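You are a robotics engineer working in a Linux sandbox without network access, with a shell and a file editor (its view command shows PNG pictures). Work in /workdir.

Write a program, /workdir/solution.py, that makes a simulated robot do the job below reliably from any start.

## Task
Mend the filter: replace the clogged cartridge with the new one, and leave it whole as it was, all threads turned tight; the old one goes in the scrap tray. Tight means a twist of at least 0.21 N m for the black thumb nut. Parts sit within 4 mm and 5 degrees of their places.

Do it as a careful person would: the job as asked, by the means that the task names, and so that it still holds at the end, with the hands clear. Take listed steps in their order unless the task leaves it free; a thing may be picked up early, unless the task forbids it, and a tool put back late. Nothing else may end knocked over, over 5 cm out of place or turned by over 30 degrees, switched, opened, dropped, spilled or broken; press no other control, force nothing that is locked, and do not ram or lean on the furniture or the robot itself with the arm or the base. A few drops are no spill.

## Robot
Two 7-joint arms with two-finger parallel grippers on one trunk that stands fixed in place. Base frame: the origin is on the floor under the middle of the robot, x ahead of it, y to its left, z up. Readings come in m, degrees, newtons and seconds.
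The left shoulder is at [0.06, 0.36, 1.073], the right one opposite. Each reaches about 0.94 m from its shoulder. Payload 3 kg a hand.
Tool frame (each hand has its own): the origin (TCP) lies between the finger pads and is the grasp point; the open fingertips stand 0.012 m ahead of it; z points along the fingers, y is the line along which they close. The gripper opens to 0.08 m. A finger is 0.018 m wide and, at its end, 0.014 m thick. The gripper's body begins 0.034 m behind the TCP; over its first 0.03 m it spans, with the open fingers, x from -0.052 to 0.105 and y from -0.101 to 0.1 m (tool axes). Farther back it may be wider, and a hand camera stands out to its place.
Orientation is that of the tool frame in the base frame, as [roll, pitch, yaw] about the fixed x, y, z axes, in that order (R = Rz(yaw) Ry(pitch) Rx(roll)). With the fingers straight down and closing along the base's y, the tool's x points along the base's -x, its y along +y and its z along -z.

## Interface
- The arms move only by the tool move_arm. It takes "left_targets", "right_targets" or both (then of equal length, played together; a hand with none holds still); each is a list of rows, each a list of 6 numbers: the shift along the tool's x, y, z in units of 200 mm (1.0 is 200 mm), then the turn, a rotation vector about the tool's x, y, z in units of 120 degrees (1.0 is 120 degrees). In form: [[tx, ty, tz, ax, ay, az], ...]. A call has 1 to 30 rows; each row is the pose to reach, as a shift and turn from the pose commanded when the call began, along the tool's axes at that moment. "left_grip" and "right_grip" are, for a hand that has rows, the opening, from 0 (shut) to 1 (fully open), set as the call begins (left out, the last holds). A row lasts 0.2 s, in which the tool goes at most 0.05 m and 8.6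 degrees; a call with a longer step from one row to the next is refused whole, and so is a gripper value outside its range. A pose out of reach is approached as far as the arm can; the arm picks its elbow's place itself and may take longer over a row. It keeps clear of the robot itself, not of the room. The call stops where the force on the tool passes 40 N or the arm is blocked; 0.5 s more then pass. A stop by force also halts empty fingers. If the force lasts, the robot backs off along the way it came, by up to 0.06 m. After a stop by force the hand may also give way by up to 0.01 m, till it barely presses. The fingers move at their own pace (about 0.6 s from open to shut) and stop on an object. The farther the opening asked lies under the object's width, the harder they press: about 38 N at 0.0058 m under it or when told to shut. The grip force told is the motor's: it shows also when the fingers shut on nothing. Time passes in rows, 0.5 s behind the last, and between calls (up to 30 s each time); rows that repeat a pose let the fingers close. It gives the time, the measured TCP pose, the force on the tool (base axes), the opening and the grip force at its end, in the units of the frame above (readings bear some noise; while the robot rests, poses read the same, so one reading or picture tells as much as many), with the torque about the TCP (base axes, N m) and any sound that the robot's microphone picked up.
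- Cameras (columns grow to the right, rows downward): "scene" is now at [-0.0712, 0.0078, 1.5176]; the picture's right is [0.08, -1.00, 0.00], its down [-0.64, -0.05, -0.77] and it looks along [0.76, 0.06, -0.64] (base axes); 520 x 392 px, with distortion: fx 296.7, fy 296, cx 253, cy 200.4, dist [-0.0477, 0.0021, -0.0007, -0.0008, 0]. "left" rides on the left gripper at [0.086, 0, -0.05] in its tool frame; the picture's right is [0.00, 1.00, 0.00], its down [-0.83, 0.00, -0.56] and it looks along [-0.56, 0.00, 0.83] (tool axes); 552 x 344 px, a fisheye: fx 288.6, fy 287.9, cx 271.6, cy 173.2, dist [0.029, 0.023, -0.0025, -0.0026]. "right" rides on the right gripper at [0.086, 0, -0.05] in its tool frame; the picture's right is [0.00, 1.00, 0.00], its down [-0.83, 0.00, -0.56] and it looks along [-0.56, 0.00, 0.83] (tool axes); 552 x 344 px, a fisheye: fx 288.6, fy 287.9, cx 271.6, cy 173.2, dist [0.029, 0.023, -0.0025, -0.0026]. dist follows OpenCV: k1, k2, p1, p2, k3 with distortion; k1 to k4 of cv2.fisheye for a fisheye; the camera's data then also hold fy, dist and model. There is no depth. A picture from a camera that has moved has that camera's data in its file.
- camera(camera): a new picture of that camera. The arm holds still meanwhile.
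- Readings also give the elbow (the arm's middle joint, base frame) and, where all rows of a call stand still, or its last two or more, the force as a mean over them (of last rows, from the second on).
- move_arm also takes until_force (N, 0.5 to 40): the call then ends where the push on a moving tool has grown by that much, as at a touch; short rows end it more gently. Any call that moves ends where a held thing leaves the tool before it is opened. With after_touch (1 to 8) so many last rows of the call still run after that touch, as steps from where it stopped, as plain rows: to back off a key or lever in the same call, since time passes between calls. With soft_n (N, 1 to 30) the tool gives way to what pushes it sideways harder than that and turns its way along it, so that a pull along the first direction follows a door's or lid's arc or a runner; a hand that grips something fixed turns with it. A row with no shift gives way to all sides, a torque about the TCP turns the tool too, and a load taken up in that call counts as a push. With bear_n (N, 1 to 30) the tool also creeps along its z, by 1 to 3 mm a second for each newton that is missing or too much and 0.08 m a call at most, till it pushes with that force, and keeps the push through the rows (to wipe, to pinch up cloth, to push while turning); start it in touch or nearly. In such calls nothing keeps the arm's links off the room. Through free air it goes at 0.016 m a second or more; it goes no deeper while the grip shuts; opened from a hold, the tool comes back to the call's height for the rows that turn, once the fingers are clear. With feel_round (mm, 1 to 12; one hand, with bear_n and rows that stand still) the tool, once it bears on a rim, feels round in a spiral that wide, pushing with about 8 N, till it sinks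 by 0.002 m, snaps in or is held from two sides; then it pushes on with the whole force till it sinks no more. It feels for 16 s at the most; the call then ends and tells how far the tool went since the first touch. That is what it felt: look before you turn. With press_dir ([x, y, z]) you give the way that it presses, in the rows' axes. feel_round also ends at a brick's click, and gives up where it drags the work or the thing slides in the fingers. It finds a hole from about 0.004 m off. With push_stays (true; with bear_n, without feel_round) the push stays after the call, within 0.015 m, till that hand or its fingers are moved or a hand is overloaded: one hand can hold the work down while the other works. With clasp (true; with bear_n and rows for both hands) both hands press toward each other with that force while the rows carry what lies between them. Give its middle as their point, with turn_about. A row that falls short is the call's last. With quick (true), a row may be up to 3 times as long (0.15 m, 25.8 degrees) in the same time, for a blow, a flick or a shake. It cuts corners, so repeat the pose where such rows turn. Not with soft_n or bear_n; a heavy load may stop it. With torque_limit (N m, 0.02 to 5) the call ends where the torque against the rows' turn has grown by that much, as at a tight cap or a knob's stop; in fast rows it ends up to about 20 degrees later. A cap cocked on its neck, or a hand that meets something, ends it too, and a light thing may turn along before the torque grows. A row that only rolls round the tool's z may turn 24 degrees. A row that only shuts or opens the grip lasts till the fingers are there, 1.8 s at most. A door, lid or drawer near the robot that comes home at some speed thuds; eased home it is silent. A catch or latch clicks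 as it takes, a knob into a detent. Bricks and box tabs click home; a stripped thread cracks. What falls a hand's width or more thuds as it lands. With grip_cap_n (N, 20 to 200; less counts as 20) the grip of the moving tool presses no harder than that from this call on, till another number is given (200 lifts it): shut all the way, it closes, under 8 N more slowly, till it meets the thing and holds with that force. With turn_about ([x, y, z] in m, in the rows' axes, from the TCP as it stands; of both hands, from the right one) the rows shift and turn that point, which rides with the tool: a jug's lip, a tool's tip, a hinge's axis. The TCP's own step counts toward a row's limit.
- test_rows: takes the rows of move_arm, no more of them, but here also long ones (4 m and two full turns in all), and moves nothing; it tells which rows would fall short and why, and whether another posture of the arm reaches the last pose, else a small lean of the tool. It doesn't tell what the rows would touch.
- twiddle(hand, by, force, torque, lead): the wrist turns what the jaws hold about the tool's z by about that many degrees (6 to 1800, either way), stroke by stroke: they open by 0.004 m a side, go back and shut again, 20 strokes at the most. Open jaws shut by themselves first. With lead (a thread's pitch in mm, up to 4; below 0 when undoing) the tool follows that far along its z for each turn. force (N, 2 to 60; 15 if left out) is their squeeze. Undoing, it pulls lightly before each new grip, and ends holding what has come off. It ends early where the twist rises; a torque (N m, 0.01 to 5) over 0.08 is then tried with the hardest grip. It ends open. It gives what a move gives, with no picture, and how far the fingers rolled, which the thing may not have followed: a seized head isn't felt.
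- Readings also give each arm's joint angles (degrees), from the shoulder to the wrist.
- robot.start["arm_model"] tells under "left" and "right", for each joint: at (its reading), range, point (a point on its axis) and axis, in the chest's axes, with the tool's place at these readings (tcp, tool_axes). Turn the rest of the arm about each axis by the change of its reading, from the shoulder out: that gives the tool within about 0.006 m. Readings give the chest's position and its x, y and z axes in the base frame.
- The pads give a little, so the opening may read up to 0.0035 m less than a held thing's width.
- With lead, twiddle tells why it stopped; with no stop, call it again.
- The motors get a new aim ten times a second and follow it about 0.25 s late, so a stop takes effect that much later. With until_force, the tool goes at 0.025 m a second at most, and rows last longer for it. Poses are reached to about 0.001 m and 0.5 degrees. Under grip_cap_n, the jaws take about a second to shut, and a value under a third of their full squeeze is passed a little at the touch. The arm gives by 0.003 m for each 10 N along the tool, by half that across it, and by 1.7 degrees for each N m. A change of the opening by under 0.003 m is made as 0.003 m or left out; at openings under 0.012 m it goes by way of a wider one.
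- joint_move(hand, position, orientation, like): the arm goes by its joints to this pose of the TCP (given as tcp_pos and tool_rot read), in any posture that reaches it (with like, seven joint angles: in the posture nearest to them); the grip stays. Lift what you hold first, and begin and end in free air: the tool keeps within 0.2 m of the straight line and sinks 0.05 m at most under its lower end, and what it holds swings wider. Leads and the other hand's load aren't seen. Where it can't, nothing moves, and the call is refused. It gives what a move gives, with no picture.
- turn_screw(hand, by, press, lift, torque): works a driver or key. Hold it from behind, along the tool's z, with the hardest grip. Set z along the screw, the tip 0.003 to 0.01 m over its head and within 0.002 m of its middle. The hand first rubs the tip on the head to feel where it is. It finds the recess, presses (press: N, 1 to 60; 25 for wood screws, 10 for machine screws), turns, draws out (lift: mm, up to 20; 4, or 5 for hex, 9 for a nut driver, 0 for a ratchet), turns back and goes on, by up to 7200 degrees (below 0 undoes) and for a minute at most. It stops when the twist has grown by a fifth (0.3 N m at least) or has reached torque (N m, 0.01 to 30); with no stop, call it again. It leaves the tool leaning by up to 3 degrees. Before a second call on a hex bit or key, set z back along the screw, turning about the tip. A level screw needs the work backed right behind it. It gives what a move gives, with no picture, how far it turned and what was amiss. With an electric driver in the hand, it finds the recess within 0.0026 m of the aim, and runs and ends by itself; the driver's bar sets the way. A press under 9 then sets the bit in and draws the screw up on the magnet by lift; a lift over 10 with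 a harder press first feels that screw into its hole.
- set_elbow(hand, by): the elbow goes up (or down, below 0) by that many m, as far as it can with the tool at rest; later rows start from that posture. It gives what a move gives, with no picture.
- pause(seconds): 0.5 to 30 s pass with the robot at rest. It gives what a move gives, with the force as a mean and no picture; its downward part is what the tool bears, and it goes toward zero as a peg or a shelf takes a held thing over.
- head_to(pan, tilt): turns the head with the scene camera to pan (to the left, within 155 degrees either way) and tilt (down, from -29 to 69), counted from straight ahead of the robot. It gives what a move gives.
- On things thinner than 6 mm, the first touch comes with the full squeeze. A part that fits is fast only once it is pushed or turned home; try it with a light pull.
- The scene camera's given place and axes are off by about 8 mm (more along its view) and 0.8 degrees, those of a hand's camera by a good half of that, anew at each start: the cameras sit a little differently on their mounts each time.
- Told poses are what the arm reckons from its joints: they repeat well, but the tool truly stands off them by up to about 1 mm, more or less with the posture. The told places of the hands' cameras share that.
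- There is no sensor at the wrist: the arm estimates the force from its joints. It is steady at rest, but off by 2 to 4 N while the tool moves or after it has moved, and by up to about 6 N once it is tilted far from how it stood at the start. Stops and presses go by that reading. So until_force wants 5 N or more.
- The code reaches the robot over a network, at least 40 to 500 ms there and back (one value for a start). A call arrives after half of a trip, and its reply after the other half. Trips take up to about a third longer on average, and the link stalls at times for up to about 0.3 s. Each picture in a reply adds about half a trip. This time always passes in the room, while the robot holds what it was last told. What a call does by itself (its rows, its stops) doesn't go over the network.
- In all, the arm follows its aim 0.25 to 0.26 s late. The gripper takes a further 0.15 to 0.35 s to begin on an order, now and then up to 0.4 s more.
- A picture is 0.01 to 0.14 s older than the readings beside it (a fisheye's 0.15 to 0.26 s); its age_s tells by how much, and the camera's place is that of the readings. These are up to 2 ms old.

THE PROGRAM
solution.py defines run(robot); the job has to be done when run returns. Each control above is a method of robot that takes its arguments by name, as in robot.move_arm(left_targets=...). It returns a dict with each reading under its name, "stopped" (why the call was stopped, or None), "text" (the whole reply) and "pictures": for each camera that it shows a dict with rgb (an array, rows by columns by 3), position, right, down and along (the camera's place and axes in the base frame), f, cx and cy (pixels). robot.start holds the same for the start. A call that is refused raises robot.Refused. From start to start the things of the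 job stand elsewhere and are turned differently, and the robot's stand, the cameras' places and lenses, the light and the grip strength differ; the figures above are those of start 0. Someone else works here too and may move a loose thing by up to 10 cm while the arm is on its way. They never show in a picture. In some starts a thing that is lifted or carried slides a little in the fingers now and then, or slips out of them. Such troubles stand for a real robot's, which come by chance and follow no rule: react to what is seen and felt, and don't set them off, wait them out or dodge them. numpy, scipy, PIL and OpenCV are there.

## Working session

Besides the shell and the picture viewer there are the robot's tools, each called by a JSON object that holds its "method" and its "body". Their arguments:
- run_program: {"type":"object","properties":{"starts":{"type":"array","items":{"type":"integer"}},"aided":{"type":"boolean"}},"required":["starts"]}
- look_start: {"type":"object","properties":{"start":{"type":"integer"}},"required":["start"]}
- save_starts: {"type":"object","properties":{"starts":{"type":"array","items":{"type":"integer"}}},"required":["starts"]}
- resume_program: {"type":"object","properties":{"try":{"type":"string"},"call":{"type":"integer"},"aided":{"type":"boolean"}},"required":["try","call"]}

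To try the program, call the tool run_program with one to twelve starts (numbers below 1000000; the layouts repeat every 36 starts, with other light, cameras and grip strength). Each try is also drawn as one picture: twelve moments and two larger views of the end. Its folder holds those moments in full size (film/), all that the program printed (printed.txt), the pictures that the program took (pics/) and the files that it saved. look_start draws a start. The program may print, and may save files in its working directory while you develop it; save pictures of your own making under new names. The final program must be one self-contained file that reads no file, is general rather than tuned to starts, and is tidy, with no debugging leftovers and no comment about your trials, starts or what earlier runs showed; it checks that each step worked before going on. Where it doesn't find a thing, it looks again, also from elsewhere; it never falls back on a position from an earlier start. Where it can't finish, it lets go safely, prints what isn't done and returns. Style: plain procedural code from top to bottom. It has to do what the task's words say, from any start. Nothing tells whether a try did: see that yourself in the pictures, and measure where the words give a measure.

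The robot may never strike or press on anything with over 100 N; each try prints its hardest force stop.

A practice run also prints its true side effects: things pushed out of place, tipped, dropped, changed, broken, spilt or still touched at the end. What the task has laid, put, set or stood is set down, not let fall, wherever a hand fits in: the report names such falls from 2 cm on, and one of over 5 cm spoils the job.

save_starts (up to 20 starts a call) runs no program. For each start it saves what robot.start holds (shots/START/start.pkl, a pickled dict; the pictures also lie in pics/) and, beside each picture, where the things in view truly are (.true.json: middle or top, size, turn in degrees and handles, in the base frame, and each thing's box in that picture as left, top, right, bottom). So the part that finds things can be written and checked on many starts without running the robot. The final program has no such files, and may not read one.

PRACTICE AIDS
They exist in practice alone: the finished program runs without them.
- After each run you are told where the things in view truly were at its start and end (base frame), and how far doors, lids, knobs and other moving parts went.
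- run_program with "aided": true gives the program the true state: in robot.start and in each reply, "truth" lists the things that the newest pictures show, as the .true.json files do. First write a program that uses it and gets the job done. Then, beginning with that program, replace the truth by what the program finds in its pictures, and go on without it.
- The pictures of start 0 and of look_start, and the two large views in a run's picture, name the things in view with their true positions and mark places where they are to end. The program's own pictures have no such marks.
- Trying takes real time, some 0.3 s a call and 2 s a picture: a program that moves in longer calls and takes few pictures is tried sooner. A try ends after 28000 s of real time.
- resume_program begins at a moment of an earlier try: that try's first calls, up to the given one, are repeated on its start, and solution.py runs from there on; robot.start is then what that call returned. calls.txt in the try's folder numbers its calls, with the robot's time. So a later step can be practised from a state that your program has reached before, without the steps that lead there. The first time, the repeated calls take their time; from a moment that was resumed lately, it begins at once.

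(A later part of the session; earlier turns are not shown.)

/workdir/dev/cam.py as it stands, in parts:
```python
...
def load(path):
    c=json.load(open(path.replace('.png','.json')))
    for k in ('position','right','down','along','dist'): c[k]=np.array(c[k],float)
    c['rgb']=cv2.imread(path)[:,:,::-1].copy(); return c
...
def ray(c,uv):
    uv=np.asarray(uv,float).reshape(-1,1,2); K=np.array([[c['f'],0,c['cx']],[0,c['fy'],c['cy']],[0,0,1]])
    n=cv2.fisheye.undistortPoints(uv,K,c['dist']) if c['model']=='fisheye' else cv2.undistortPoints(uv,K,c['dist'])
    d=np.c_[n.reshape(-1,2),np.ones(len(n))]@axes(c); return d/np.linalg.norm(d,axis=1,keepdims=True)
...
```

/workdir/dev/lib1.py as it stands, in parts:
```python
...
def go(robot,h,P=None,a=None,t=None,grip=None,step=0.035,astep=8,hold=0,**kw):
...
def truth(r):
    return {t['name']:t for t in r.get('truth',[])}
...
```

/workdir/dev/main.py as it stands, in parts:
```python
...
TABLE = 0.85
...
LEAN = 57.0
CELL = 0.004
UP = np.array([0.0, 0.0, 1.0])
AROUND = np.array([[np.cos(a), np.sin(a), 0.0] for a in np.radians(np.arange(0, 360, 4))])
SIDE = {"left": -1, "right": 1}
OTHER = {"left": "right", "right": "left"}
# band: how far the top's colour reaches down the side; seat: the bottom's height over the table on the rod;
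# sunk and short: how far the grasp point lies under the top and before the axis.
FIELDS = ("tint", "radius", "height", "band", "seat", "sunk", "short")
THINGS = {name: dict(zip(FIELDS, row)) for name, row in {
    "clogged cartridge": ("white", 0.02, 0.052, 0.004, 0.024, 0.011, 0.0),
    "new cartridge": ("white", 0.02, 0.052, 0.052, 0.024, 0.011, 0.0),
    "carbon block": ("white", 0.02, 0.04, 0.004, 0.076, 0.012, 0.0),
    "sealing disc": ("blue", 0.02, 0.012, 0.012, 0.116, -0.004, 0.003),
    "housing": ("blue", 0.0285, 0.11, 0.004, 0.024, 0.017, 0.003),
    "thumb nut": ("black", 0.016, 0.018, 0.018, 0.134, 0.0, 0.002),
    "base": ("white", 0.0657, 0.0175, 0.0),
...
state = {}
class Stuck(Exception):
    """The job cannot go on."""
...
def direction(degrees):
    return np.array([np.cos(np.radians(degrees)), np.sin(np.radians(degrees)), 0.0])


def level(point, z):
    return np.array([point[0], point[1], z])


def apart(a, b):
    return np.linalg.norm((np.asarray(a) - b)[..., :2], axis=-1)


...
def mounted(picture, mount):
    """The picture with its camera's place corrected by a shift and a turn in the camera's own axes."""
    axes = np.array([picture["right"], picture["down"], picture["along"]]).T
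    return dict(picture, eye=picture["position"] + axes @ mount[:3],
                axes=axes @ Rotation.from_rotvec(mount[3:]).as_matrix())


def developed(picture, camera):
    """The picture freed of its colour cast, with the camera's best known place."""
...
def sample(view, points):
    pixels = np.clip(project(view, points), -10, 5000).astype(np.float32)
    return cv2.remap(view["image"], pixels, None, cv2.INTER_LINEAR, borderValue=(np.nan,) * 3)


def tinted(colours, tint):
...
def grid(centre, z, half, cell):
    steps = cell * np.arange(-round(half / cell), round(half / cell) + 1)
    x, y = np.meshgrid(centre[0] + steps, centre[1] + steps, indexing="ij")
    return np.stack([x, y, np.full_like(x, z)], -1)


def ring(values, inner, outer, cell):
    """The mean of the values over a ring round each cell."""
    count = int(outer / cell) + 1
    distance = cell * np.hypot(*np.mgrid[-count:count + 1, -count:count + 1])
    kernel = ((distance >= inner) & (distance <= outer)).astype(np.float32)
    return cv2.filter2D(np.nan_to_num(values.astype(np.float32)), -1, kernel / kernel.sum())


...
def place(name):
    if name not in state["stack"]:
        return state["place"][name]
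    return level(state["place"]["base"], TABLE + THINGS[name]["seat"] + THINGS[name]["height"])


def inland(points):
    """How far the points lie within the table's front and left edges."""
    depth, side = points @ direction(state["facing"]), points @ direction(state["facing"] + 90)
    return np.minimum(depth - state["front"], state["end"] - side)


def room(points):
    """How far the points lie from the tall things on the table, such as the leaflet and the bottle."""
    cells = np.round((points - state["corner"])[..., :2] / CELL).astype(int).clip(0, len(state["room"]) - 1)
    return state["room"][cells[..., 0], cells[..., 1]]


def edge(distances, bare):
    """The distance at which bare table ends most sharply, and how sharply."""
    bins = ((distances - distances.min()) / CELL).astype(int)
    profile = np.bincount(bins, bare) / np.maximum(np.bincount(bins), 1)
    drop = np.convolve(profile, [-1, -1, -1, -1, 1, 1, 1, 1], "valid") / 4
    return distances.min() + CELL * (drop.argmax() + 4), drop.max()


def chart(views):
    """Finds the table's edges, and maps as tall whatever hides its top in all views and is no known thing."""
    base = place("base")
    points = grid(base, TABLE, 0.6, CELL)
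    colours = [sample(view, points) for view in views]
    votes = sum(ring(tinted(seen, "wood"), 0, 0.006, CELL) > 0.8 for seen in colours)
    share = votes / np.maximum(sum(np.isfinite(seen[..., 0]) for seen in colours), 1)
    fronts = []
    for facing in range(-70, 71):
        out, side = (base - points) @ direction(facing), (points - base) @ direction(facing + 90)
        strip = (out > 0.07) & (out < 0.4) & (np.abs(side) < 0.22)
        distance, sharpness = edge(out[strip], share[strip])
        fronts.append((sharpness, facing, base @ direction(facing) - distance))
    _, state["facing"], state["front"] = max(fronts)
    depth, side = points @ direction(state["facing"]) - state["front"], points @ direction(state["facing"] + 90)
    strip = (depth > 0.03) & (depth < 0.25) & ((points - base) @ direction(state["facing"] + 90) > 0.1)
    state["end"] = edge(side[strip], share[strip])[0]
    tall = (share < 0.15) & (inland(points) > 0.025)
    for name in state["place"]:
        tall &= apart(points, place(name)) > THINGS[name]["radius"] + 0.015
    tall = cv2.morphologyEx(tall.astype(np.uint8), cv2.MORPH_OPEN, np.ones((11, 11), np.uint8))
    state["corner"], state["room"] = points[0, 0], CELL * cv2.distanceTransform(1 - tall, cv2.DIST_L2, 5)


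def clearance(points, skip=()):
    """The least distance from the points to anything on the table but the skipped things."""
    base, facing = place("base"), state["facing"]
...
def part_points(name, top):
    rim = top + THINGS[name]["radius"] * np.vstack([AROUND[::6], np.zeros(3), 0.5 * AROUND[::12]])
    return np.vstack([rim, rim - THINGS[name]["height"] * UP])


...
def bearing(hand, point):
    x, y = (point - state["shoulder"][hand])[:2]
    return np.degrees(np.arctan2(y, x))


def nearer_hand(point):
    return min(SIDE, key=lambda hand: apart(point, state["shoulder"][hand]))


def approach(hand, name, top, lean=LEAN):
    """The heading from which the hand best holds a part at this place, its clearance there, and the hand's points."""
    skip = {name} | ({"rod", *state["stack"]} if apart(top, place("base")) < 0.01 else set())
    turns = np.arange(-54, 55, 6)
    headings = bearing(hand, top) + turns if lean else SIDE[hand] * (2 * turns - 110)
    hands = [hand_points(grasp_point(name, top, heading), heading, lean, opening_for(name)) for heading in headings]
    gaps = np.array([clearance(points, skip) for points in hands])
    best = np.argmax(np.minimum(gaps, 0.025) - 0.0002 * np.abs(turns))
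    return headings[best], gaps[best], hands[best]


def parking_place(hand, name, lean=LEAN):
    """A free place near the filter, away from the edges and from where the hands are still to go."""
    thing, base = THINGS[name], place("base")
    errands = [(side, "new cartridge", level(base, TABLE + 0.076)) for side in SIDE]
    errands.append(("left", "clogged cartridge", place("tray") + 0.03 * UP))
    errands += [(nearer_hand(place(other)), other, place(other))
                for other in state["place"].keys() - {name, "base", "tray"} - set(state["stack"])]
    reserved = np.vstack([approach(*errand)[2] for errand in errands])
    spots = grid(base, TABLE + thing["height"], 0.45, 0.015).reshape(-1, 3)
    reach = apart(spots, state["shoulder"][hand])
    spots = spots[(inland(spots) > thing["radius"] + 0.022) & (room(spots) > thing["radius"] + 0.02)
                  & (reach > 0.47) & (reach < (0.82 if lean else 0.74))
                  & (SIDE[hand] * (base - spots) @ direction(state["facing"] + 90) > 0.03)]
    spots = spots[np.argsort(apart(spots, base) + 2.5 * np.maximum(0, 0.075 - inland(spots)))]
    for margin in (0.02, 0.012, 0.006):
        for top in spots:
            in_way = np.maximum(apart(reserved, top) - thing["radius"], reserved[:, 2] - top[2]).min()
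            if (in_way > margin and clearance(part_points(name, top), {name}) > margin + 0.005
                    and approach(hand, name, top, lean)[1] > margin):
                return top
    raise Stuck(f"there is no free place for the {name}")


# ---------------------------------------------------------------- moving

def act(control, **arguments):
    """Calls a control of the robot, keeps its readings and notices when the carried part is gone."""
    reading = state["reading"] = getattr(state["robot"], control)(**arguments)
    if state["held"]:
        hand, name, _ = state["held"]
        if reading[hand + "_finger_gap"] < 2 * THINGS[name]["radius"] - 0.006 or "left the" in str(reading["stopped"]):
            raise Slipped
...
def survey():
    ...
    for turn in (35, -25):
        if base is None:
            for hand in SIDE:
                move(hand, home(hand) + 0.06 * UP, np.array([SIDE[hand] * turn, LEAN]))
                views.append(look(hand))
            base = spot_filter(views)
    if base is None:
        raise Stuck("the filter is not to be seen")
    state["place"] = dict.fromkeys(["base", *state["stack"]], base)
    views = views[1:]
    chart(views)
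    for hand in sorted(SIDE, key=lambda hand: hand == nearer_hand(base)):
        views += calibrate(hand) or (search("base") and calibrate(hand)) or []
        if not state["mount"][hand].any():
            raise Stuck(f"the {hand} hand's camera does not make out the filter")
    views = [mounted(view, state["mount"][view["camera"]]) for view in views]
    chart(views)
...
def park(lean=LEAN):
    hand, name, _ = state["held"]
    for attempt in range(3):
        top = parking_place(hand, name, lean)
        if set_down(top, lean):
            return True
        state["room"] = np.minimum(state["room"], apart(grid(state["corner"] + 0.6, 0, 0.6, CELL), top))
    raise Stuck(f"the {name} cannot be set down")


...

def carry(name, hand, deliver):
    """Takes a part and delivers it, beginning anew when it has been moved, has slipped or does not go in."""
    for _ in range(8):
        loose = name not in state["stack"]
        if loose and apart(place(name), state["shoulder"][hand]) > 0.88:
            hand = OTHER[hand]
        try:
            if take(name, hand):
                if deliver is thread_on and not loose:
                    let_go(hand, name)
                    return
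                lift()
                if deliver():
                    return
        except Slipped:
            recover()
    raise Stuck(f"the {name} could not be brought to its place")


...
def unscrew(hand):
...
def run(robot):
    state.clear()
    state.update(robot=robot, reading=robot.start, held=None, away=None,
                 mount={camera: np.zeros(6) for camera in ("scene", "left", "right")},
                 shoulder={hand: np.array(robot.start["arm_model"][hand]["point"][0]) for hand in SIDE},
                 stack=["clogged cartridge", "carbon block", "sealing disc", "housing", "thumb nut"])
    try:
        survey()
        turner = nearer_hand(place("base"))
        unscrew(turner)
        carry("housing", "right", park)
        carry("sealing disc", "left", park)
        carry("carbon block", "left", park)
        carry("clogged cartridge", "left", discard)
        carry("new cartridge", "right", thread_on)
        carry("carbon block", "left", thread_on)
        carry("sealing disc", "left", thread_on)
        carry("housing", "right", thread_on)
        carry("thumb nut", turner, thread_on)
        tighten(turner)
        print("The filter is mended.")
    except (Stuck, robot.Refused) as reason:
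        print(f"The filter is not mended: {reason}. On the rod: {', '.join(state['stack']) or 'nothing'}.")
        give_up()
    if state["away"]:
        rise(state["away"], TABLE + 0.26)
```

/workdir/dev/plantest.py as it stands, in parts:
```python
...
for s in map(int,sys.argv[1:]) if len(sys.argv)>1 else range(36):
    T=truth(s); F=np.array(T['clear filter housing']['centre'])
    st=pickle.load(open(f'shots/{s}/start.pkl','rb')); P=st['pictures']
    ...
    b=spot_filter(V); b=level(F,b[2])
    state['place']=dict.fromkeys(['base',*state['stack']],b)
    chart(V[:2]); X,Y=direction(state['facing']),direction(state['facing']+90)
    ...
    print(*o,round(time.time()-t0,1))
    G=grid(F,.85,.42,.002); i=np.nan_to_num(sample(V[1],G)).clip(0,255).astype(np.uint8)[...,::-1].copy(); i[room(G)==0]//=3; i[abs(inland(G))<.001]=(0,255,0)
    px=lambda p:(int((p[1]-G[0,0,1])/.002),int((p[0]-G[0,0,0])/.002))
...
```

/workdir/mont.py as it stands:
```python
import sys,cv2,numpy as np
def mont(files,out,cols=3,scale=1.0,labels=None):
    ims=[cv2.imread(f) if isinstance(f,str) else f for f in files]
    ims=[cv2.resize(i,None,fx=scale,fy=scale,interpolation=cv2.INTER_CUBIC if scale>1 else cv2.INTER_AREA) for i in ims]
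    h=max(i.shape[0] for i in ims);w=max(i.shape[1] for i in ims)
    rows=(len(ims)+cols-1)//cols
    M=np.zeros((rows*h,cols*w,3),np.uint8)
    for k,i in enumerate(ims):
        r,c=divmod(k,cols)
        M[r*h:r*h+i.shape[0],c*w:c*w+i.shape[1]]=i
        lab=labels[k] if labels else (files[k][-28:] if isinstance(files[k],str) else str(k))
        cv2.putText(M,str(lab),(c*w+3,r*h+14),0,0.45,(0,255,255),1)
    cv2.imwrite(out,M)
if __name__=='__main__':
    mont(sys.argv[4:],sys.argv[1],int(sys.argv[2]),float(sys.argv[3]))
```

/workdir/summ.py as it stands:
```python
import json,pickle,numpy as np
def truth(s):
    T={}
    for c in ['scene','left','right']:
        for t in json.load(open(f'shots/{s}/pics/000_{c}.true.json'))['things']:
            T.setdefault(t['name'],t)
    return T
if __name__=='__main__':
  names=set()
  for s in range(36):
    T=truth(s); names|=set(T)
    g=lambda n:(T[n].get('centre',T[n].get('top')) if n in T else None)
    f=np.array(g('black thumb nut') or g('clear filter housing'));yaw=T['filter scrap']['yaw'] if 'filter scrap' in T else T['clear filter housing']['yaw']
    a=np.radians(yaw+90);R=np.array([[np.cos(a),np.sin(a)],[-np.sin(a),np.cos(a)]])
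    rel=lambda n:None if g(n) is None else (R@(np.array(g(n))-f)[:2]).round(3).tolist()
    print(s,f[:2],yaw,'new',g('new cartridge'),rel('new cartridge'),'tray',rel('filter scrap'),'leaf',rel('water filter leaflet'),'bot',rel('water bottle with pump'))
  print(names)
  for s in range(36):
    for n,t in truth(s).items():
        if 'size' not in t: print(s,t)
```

View /workdir/m1.png

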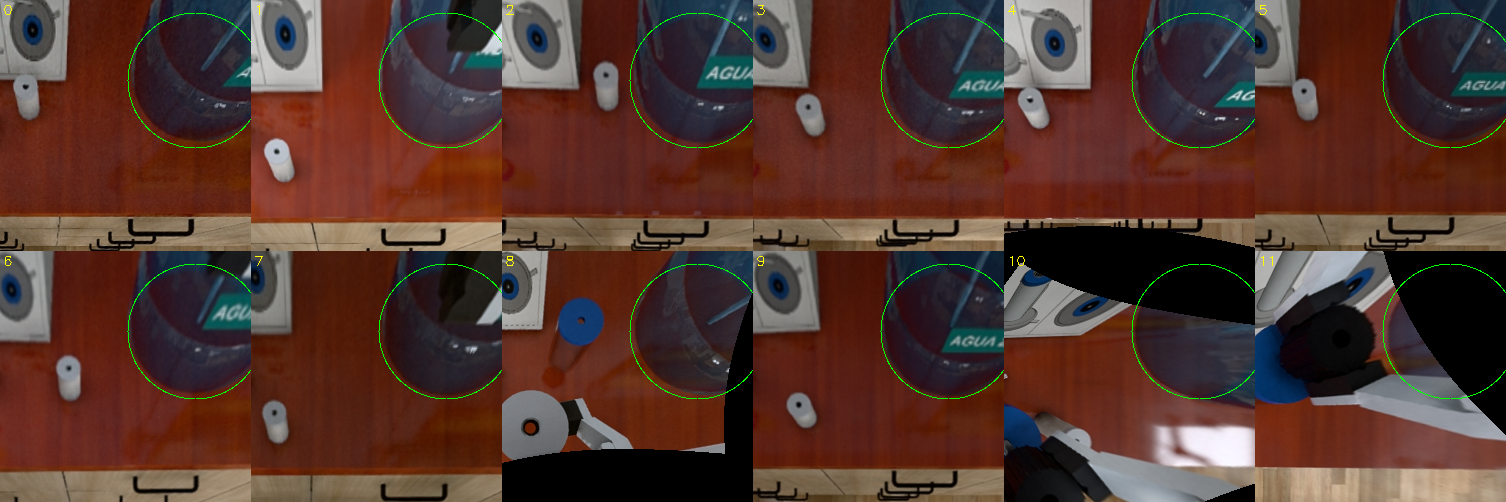

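```bash
cd /workdir && python3 - <<'E'
s=open('dev/main.py').read()
a=s.index('def edge('); b=s.index('def chart(')
s=s[:a]+'''def edge(distances, bare):
    """The distance that best parts bare table from what lies beyond, and how well it does."""
    order = np.argsort(distances)
    surplus = np.cumsum(bare[order] - 0.5)
    return distances[order[surplus.argmax()]], (2 * surplus.max() - surplus[-1]) / len(order)


'''+s[b:]
s=s.replace('''        strip = (out > 0.07) & (out < 0.4) & (np.abs(side) < 0.22)
        distance, sharpness = edge(out[strip], share[strip])
        fronts.append((sharpness, facing, base @ direction(facing) - distance))
''','''        strip = (out > 0.08) & (out < 0.28) & (np.abs(side) < 0.22)
        distance, sharpness = edge(out[strip], share[strip])
        fronts.append((sharpness - distance, facing, base @ direction(facing) - distance))
''')
s=s.replace('''    turns = np.arange(-54, 55, 6)
''','''    skip |= {"tray"} if apart(top, place("tray")) < 0.04 else set()
    turns = np.arange(-54, 55, 6)
''')
s=s.replace('''dict.fromkeys(["base", *state["stack"]], base)''','''dict.fromkeys(["base", "tray", *state["stack"]], base)''')
open('dev/main.py','w').write(s)
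s=open('dev/plantest.py').read()
s=s.replace("T=truth(s); F","T=truth(s); T.setdefault('scrap tray',{'centre':T['filter scrap']['top']}); F").replace("['base',*state","['base','tray',*state")
open('dev/plantest.py','w').write(s)
E
python3 dev/plantest.py 0 1 2 3 13 15 18 28
```

```text
0 44 -152 309 tra [7, 26] new [6, 11] nut (-94, -75) 12 15 ing (-101, -277) 0 33 isc (-75, 94) 54 26 ock (165, 236) -54 20 | 54 17 | 0 50 | 24 15 | 6 21 3.0
1 1 -147 586 tra [2, 7] new [None, None] nut (-61, -103) 6 24 ing (-20, -314) 0 44 isc (-73, 91) 6 26 ock (-54, 315) 0 34 | 30 25 | 0 22 | 18 16 | 0 24 3.5
2 3 -153 306 tra [15, 18] new [10, 6] nut (-64, -86) -42 0 ing (37, -152) 0 32 isc (-70, 93) 6 25 ock (-91, 260) 0 65 | 30 25 | 0 20 | 0 34 | 0 25 3.0
3 0 -152 304 tra [2, 18] new [13, 8] nut (-60, 90) 0 14 ing (60, -300) -30 20 isc (-74, 255) 0 35 FAIL ock (300, 0) 0 0 | 24 25 | 0 23 | 6 25 | -12 25 3.4
13 0 -148 304 tra [3, 13] new [None, 6] nut (-60, 90) -11 14 ing (-89, -180) 0 97 isc (-104, 255) 0 60 FAIL ock (300, 0) 0 0 | 18 25 | 0 29 | 0 0 | -12 25 4.1
15 0 -152 304 tra [10, 20] new [10, 2] nut (-60, 90) -6 15 ing (-74, -390) 0 56 isc (-74, 255) 0 33 FAIL ock (300, 0) 0 0 | 18 25 | 0 22 | -24 23 | -6 25 3.2
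18 1 -155 310 tra [11, 20] new [10, 13] nut (-61, -88) 18 24 ing (-66, -388) 0 39 isc (-73, 91) 6 26 ock (-100, 256) 0 66 | 30 25 | 0 21 | 0 0 | 0 24 3.5
28 1 -151 310 tra [14, 7] new [8, None] nut (-58, 91) -6 16 ing (-66, -343) 0 55 isc (-70, 256) 0 33 FAIL ock (299, -5) 0 0 | 24 25 | 0 22 | 0 25 | -6 24 3.2
```

View /workdir/m1.png

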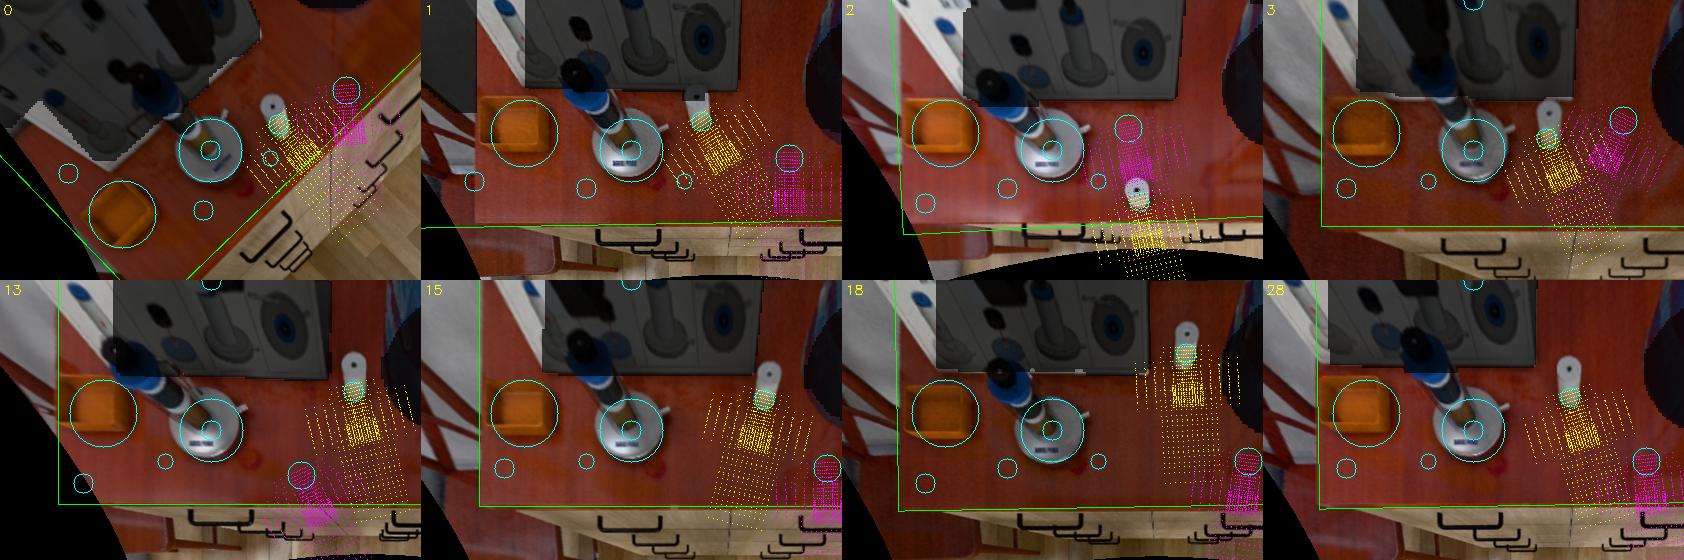

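```bash
cd /workdir && cat > t.py <<'E'
import sys,glob,pickle,time; sys.path.insert(0,'dev')
from main import *
from summ import truth
from cam import load
from mont import mont
state['mount']={'c':np.zeros(6)}
ims=[]
F=np.array([.716,-.05,0])
for c in ('left','right'):
    v=developed(load(f'shots/1/pics/000_{c}.png'),'c'); G=grid(F,.85,.6,.003); C=sample(v,G)
    i=np.nan_to_num(C).clip(0,255).astype(np.uint8)[...,::-1].copy(); i[tinted(C,'wood')]=(0,200,0); ims.append(i[::-1,::-1].copy())
for f,b in (('shots/18/pics/000_right.png',(170,150,400,344)),('runs/008_start5/pics/139_right.png',(100,0,330,200)),('runs/008_start5/pics/203_right.png',(150,0,500,300)),('shots/18/pics/000_scene.png',(230,100,430,260))):
    i=cv2.imread(f)[b[1]:b[3],b[0]:b[2]]; k=400/max(i.shape); ims.append(cv2.resize(i,None,fx=k,fy=k,interpolation=cv2.INTER_CUBIC))
mont(ims,'m1.png',3)
for s in range(36):
    T=truth(s)
    if 'water filter leaflet' in T: print(s,T['water filter leaflet'],T['clear filter housing']['centre'])
E
python3 t.py
```

```text
2 {'name': 'water filter leaflet', 'centre': [0.957, -0.084, 0.983], 'size': [0.42, 0.193, 0.265], 'yaw': -90.0, 'tilt': 0, 'foot_top_z': [0.85, 1.115], 'box': [218, 122, 318, 194]} [0.766, -0.05, 0.929]
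12 {'name': 'water filter leaflet', 'centre': [0.913, -0.079, 0.983], 'size': [0.42, 0.193, 0.265], 'yaw': -90.0, 'tilt': 0, 'foot_top_z': [0.85, 1.115], 'box': [220, 122, 328, 200]} [0.716, -0.05, 0.929]
25 {'name': 'water filter leaflet', 'centre': [0.922, 0.057, 0.983], 'size': [0.42, 0.193, 0.265], 'yaw': -91.0, 'tilt': 0, 'foot_top_z': [0.85, 1.115], 'box': [221, 120, 332, 207]} [0.716, 0.1, 0.929]
```

View /workdir/m1.png

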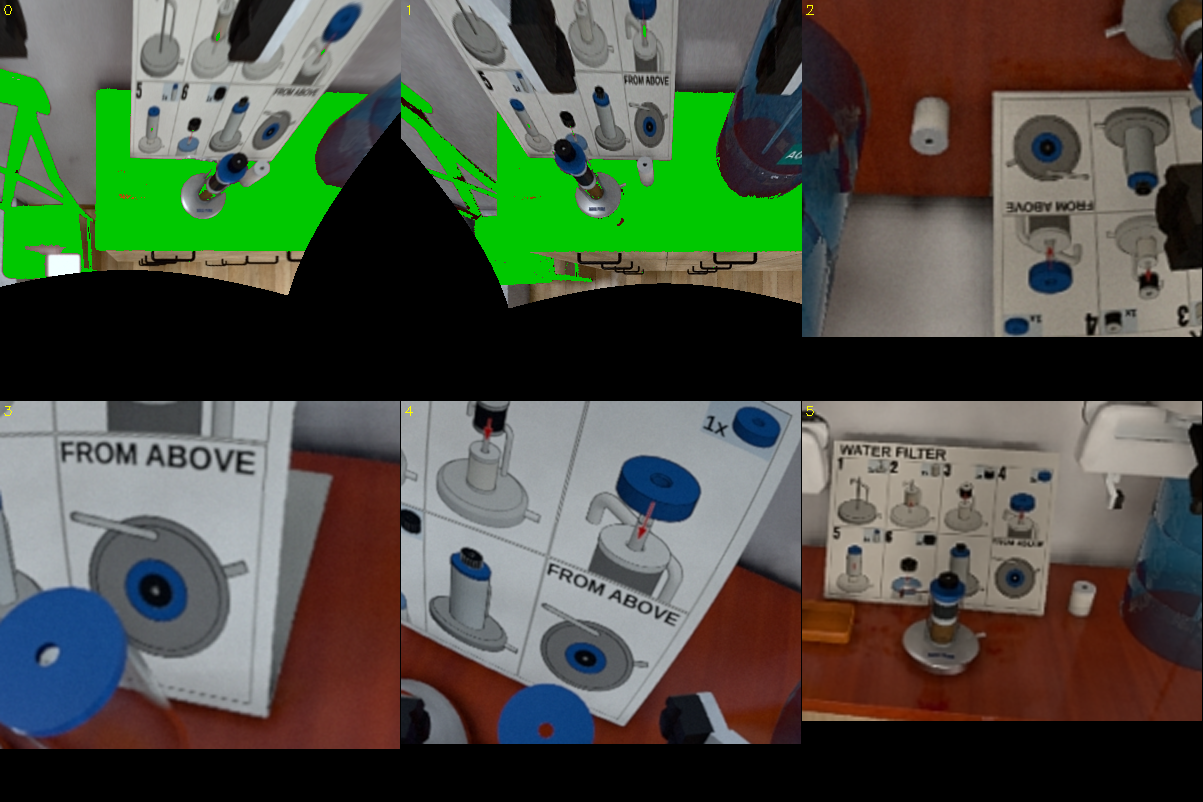

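```bash
cd /workdir && python3 - <<'E'
import sys; sys.path.insert(0,'dev')
from cam import *
c=load('runs/008_start5/pics/203_right.png')
for uv,z in (((490,11),1.115),((346,282),.85)):
    d=ray(c,uv)[0]; print(c['position']+d*(z-c['position'][2])/d[2]-[.716,.05,0])
s=open('dev/main.py').read()
a=s.index('def room('); b=s.index('def edge(')
s=s[:a]+'''def room(points):
    """How far the points lie from the tall things: the upright ones, and the white leaflet, which leans back."""
    feet = points - LEAFLET_SLOPE * np.clip(points[..., 2:] - TABLE, 0, 0.2) * direction(state["facing"])
    gaps = []
    for where, distances in zip((points, feet), state["room"]):
        cells = np.round((where - state["corner"])[..., :2] / CELL).astype(int).clip(0, len(distances) - 1)
        gaps.append(distances[cells[..., 0], cells[..., 1]])
    return np.minimum(*gaps)


'''+s[b:]
s=s.replace("np.cumsum(bare[order] - 0.5)","np.cumsum(bare[order] - 0.55)")
s=s.replace("(depth > 0.03) & (depth < 0.25)","(depth > 0.1) & (depth < 0.26)")
s=s.replace('''    tall = cv2.morphologyEx(tall.astype(np.uint8), cv2.MORPH_OPEN, np.ones((11, 11), np.uint8))
    state["corner"], state["room"] = points[0, 0], CELL * cv2.distanceTransform(1 - tall, cv2.DIST_L2, 5)
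''','''    tall = cv2.morphologyEx(tall.astype(np.uint8), cv2.MORPH_OPEN, np.ones((11, 11), np.uint8))
    white = sum(tinted(seen, "white") for seen in colours) / np.maximum(counts, 1)
    white = ring(white * tall, 0, 0.07, CELL) > 0.4 * ring(tall, 0, 0.07, CELL)
    state["corner"] = points[0, 0]
    state["room"] = [CELL * cv2.distanceTransform(1 - tall * kind, cv2.DIST_L2, 5) for kind in (~white, white)]
''')
s=s.replace('''    share = votes / np.maximum(sum(np.isfinite(seen[..., 0]) for seen in colours), 1)
''','''    counts = sum(np.isfinite(seen[..., 0]) for seen in colours)
    share = votes / np.maximum(counts, 1)
''')
s=s.replace("CELL = 0.004\n","LEAFLET_SLOPE = 0.3\nCELL = 0.004\n")
s=s.replace("- 0.0002 * np.abs(turns))","- 6e-6 * turns**2)")
a=s.index('def parking_place('); b=s.index('# ---------------------------------------------------------------- moving')
s=s[:a]+'''def parking_place(hand, name, lean=LEAN):
    """A free place near the filter, away from the edges and from where the hands are still to go."""
    thing, base = THINGS[name], place("base")
    errands = [(side, "new cartridge", level(base, TABLE + 0.076)) for side in SIDE]
    errands.append(("left", "clogged cartridge", place("tray") + 0.03 * UP))
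    errands += [(state["hand"][other], other, place(other))
                for other in state["hand"].keys() - {name} - set(state["stack"])]
    reserved = np.vstack([approach(*errand)[2] for errand in errands])
    spots = grid(base, TABLE + thing["height"], 0.45, 0.015).reshape(-1, 3)
    reach = apart(spots, state["shoulder"][hand])
    spots = spots[(inland(spots) > thing["radius"] + 0.022) & (room(spots) > thing["radius"] + 0.02)
                  & (reach > 0.47) & (reach < (0.82 if lean else 0.74))]
    leftward = (spots - base) @ direction(state["facing"] + 90)
    crossing = np.maximum(0, 0.04 + thing["side"] * leftward)
    costs = apart(spots, base) + 3 * np.maximum(0, 0.075 - inland(spots)) + 2 * crossing
    chosen, least = None, np.inf
    for cost, top in zip(np.sort(costs), spots[np.argsort(costs)]):
        gap = min(np.maximum(apart(reserved, top) - thing["radius"], reserved[:, 2] - top[2]).min(),
                  clearance(part_points(name, top), {name}) - 0.005)
        if gap > 0.005 and cost + 8 * max(0, 0.02 - gap) < least:
            heading, hand_gap, _ = approach(hand, name, top, lean)
            gap = min(gap, hand_gap)
            cost += 8 * max(0, 0.02 - gap) + (4e-5 * (heading - bearing(hand, top)) ** 2 if lean else 0)
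            if gap > 0.005 and cost < least:
                chosen, least = top, cost
    if chosen is None:
        raise Stuck(f"there is no free place for the {name}")
    return chosen


'''+s[b:]
s=s.replace('''"seat", "sunk", "short")''','''"seat", "sunk", "short", "side")''')
s=s.replace("0.024, 0.011, 0.0),\n    \"new","0.024, 0.011, 0.0, -1),\n    \"new").replace("0.024, 0.011, 0.0),","0.024, 0.011, 0.0, 1),").replace("0.012, 0.0),","0.012, 0.0, -1),").replace("-0.004, 0.003),","-0.004, 0.003, -1),").replace("0.017, 0.003),","0.017, 0.003, 1),").replace("0.0, 0.002),","0.0, 0.002, 1),")
s=s.replace("# sunk and short: how far the grasp point lies under the top and before the axis.","# sunk and short: how far the grasp point lies under the top and before the axis; side: where it is laid by.")
s=s.replace('''        state["room"] = np.minimum(state["room"], apart(grid(state["corner"] + 0.6, 0, 0.6, CELL), top))''','''        state["room"][0] = np.minimum(state["room"][0], apart(grid(state["corner"] + 0.6, 0, 0.6, CELL), top))''')
s=s.replace('''def carry(name, hand, deliver):''','''def carry(name, deliver):''').replace('''        loose = name not in state["stack"]
        if loose and apart(place(name), state["shoulder"][hand]) > 0.88:
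            hand = OTHER[hand]
''','''        loose = name not in state["stack"]
        if loose and apart(place(name), state["shoulder"][state["hand"][name]]) > 0.88:
            state["hand"][name] = nearer_hand(place(name))
        hand = state["hand"][name]
''')
import re
s=re.sub(r'carry\(("[a-z ]+"), ("\w+"|turner), ',r'carry(\1, ',s)
s=s.replace('''        unscrew(turner)
''','''        state["hand"] = {"thumb nut": turner, "housing": "right", "new cartridge": "right",
                         "sealing disc": "left", "carbon block": "left", "clogged cartridge": "left"}
        unscrew(turner)
''')
open('dev/main.py','w').write(s)
s=open('dev/plantest.py').read()
s=s.replace("    H=[]\n","""    H=[]; state["hand"] = {"thumb nut": nearer_hand(b), "housing": "right", "new cartridge": "right","sealing disc": "left", "carbon block": "left", "clogged cartridge": "left"}\n""")
s=s.replace("i[room(G)==0]//=3;","i[room(G)==0]//=3; i[room(G+[0,0,.1])==0,1]=0;")
open('dev/plantest.py','w').write(s)
E
python3 dev/plantest.py | cut -c1-190; python3 dev/plantest.py 0 1 2 3 13 15 18 28 >/dev/null
```

```text
[ 0.17117948 -0.15315262  1.115     ]
[ 0.10532231 -0.18598528  0.85      ]
0 44 -152 310 tra [7, 26] new [6, 11] nut (-105, -23) 18 24 ing (-101, -277) 0 33 isc (-85, 62) 36 23 ock (250, 237) -12 19 | 54 17 | 0 88 | 18 15 | 6 21 4.4
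1 1 -147 308 tra [2, 7] new [1, 4] nut (-76, -73) 11 25 ing (-20, -314) 0 44 isc (-73, 91) 6 26 ock (-104, 16) 6 14 | 18 13 | 0 33 | 18 18 | 6 17 3.8
2 1 -144 300 tra [15, 18] new [10, 6] nut (-61, -88) 6 -9 ing (42, -150) 0 34 isc (-58, 106) 6 19 ock (-85, 256) 0 50 | 24 24 | 30 16 | 0 34 | 0 25 3.6
3 0 -152 304 tra [2, 18] new [13, 8] nut (-89, -105) 18 22 ing (60, -90) 29 20 isc (-74, 90) 0 26 ock (-89, 240) 0 48 | 24 25 | 0 10 | 12 15 | -18 25 3.7
4 0 -144 304 tra [7, 16] new [None, 4] nut (-60, -90) -24 1 ing (30, -150) 0 25 isc (-60, 105) 6 18 ock (-89, 255) 0 50 | 24 23 | 30 16 | 0 51 | -18 25 4.0
5 0 -156 300 tra [13, 21] new [5, 2] nut (-89, -60) 48 23 ing (45, -150) 0 25 isc (-74, 90) 0 25 ock (-104, 14) 0 14 | 12 13 | 0 35 | 11 26 | 0 17 3.7
6 0 -156 296 tra [10, 21] new [5, 4] nut (-104, -45) 24 21 ing (45, -150) 0 25 isc (-74, 90) -6 25 ock (-89, 240) 0 45 | 12 21 | 30 16 | 0 29 | -6 24 3.6
7 0 -160 304 tra [17, 15] new [13, 6] nut (15, -150) 18 -12 ing (-60, -329) 0 57 isc (-74, 90) 6 26 ock (-104, 14) 6 14 | 18 13 | 0 33 | 0 40 | 6 17 4.0
8 0 -144 300 tra [4, 12] new [5, 10] nut (45, -135) 24 -11 ing (74, -75) 29 11 isc (-60, 105) 6 18 ock (-89, 255) 0 50 | 24 23 | 30 16 | 0 47 | -6 23 3.6
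9 0 -156 292 tra [13, 10] new [10, 1] nut (-89, -75) 0 5 ing (30, -150) 0 25 isc (-74, 90) -6 25 ock (-89, 239) 0 43 | 18 25 | 24 16 | 11 24 | -24 25 3.4
10 0 -152 308 tra [10, 21] new [5, 1] nut (-74, -75) 11 25 ing (74, -75) 29 11 isc (-74, 90) 6 26 ock (-104, 14) 6 14 | 18 13 | 0 33 | 5 21 | 0 12 3.4
11 1 -152 304 tra [13, 11] new [14, 0] nut (-61, -103) 24 12 ing (57, -136) 0 26 isc (-73, 91) -6 26 ock (-85, 241) 0 43 | 18 25 | 24 16 | 6 23 | -18 25 3.6
12 2 -158 299 tra [14, 21] new [8, 5] nut (-78, -102) 0 32 ing (20, -285) -18 31 isc (-71, 92) 6 26 ock (-104, 18) 6 14 | 18 13 | 0 33 | 18 14 | 17 15 3.8
13 0 -148 300 tra [3, 13] new [None, 6] nut (-30, -120) 36 13 ing (60, -120) 12 28 isc (-74, 90) -6 26 ock (-104, 14) 6 15 | 12 14 | 0 35 | -36 11 | -12 9 3.7
14 1 -153 296 tra [19, 4] new [9, 3] nut (-91, -58) 48 25 ing (57, -136) 0 25 isc (-73, 91) -6 25 ock (-104, 16) 0 14 | 12 13 | 0 35 | -6 22 | 0 15 3.7
15 0 -152 300 tra [10, 20] new [10, 2] nut (-89, -60) 48 25 ing (60, -120) 18 32 isc (-74, 90) -6 25 ock (-104, 14) 0 14 | 12 13 | 0 35 | -12 14 | -12 9 3.8
16 0 -152 300 tra [12, 13] new [7, 2] nut (45, -135) 6 -13 ing (74, -75) 29 11 isc (-74, 90) 6 26 ock (-104, 14) 6 14 | 18 13 | 0 33 | 0 41 | 0 12 3.8
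17 0 -148 300 tra [8, 17] new [6, 3] nut (-15, -105) -6 -13 ing (45, -180) 0 25 isc (-74, 90) 6 26 ock (-104, 14) 6 14 | 18 13 | 0 33 | 0 28 | 6 17 3.8
18 0 -152 308 tra [11, 20] new [10, 13] nut (-60, -90) 18 24 ing (60, -119) 17 23 isc (-74, 90) 6 26 ock (-104, 14) 6 14 | 18 13 | 0 33 | 0 0 | -6 9 3.8
19 -1 -151 309 tra [8, 12] new [9, 2] nut (-88, -61) 48 21 ing (62, -118) 18 25 isc (-76, 88) 0 26 ock (-105, 13) 6 14 | 12 13 | 0 34 | 18 23 | -6 10 3.7
20 0 -156 296 tra [17, 20] new [13, 6] nut (-89, -75) 30 17 ing (45, -150) 0 25 isc (-74, 90) -6 25 ock (-89, 240) 0 45 | 18 25 | 30 16 | 18 24 | -6 24 3.6
21 0 -148 304 tra [14, 26] new [7, 6] nut (45, -135) 18 -11 ing (-30, -315) 0 51 isc (-74, 90) 6 26 ock (-104, 14) 6 14 | 18 13 | 0 33 | 0 31 | 6 17 4.1
22 1 -151 304 tra [4, 23] new [3, 1] nut (-91, -73) 12 10 ing (27, -150) 0 25 isc (-73, 91) -6 25 ock (-85, 241) 0 43 | 18 25 | 24 16 | 6 23 | -24 25 3.7
23 1 -152 304 tra [5, 3] new [21, 3] nut (-16, -104) -18 -1 ing (72, -136) 0 25 isc (-73, 91) 6 26 ock (-85, 241) 0 45 | 24 23 | -30 16 | 5 23 | 0 24 3.9
24 0 -148 304 tra [1, 22] new [8, 4] nut (-74, -120) 24 24 ing (-60, -329) 0 61 isc (-74, 90) -6 25 ock (-104, 14) 6 15 | 6 13 | 0 35 | 0 24 | 0 17 3.6
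25 1 -151 296 tra [9, 16] new [8, 6] nut (-62, -118) 36 26 ing (-35, -314) 0 35 isc (-73, 91) -6 26 ock (-104, 16) 6 15 | 12 14 | 0 35 | 6 18 | 0 17 3.8
26 -1 -148 305 tra [3, 14] new [6, 2] nut (-72, -121) 0 42 ing (-39, -315) 0 58 isc (-76, 88) 6 26 ock (-105, 13) 6 14 | 18 13 | 0 33 | 18 21 | 6 17 4.0
27 0 -156 308 tra [9, 8] new [5, 6] nut (-104, -45) 30 23 ing (30, -150) 0 25 isc (-74, 90) 0 25 ock (-104, 255) 0 60 | 6 17 | 18 22 | 6 23 | -12 20 4.2
28 1 -151 304 tra [14, 7] new [8, 7] nut (-76, -103) 24 20 ing (73, -91) 29 25 isc (-73, 91) 0 25 ock (-100, 256) 0 60 | 18 23 | 18 22 | 6 28 | -12 24 4.1
29 0 -152 304 tra [18, 9] new [10, 12] nut (-104, -45) 30 26 ing (60, -135) 0 25 isc (-74, 90) -6 25 ock (-89, 240) 0 45 | 18 23 | 30 16 | 0 15 | -36 23 3.5
30 1 -151 300 tra [10, 18] new [17, 2] nut (-76, -103) 0 32 ing (-35, -314) 0 48 isc (-73, 91) 6 26 ock (-104, 16) 6 14 | 18 13 | 0 33 | 18 19 | 0 12 3.9
31 0 -144 300 tra [13, 14] new [15, 5] nut (-89, -60) 48 25 ing (-60, -345) 0 55 isc (-60, 105) 0 19 ock (-89, 255) 0 45 | 18 25 | 24 16 | 0 24 | -6 25 4.0
32 1 -153 308 tra [6, 13] new [5, 2] nut (-91, -58) 48 23 ing (57, -151) 0 25 isc (-73, 91) 0 25 ock (-104, 16) 0 14 | 12 13 | 0 35 | 0 29 | 0 17 4.7
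33 0 -152 300 tra [7, 17] new [10, 2] nut (-74, -90) 12 7 ing (30, -150) 0 25 isc (-74, 90) 0 25 ock (-104, 255) 0 60 | 18 24 | 18 22 | 0 29 | -24 25 3.8
34 2 -151 302 tra [12, 19] new [None, 6] nut (-63, -87) -30 0 ing (39, -151) 0 31 isc (-71, 92) 6 26 ock (-81, 242) 0 45 | 30 25 | -30 16 | 0 39 | -6 25 3.9
35 1 -159 293 tra [21, 29] new [9, 7] nut (-91, -58) 42 22 ing (57, -136) 0 25 isc (-73, 91) -6 26 ock (-104, 16) 6 15 | 12 14 | 0 35 | 12 25 | -6 15 4.0
```

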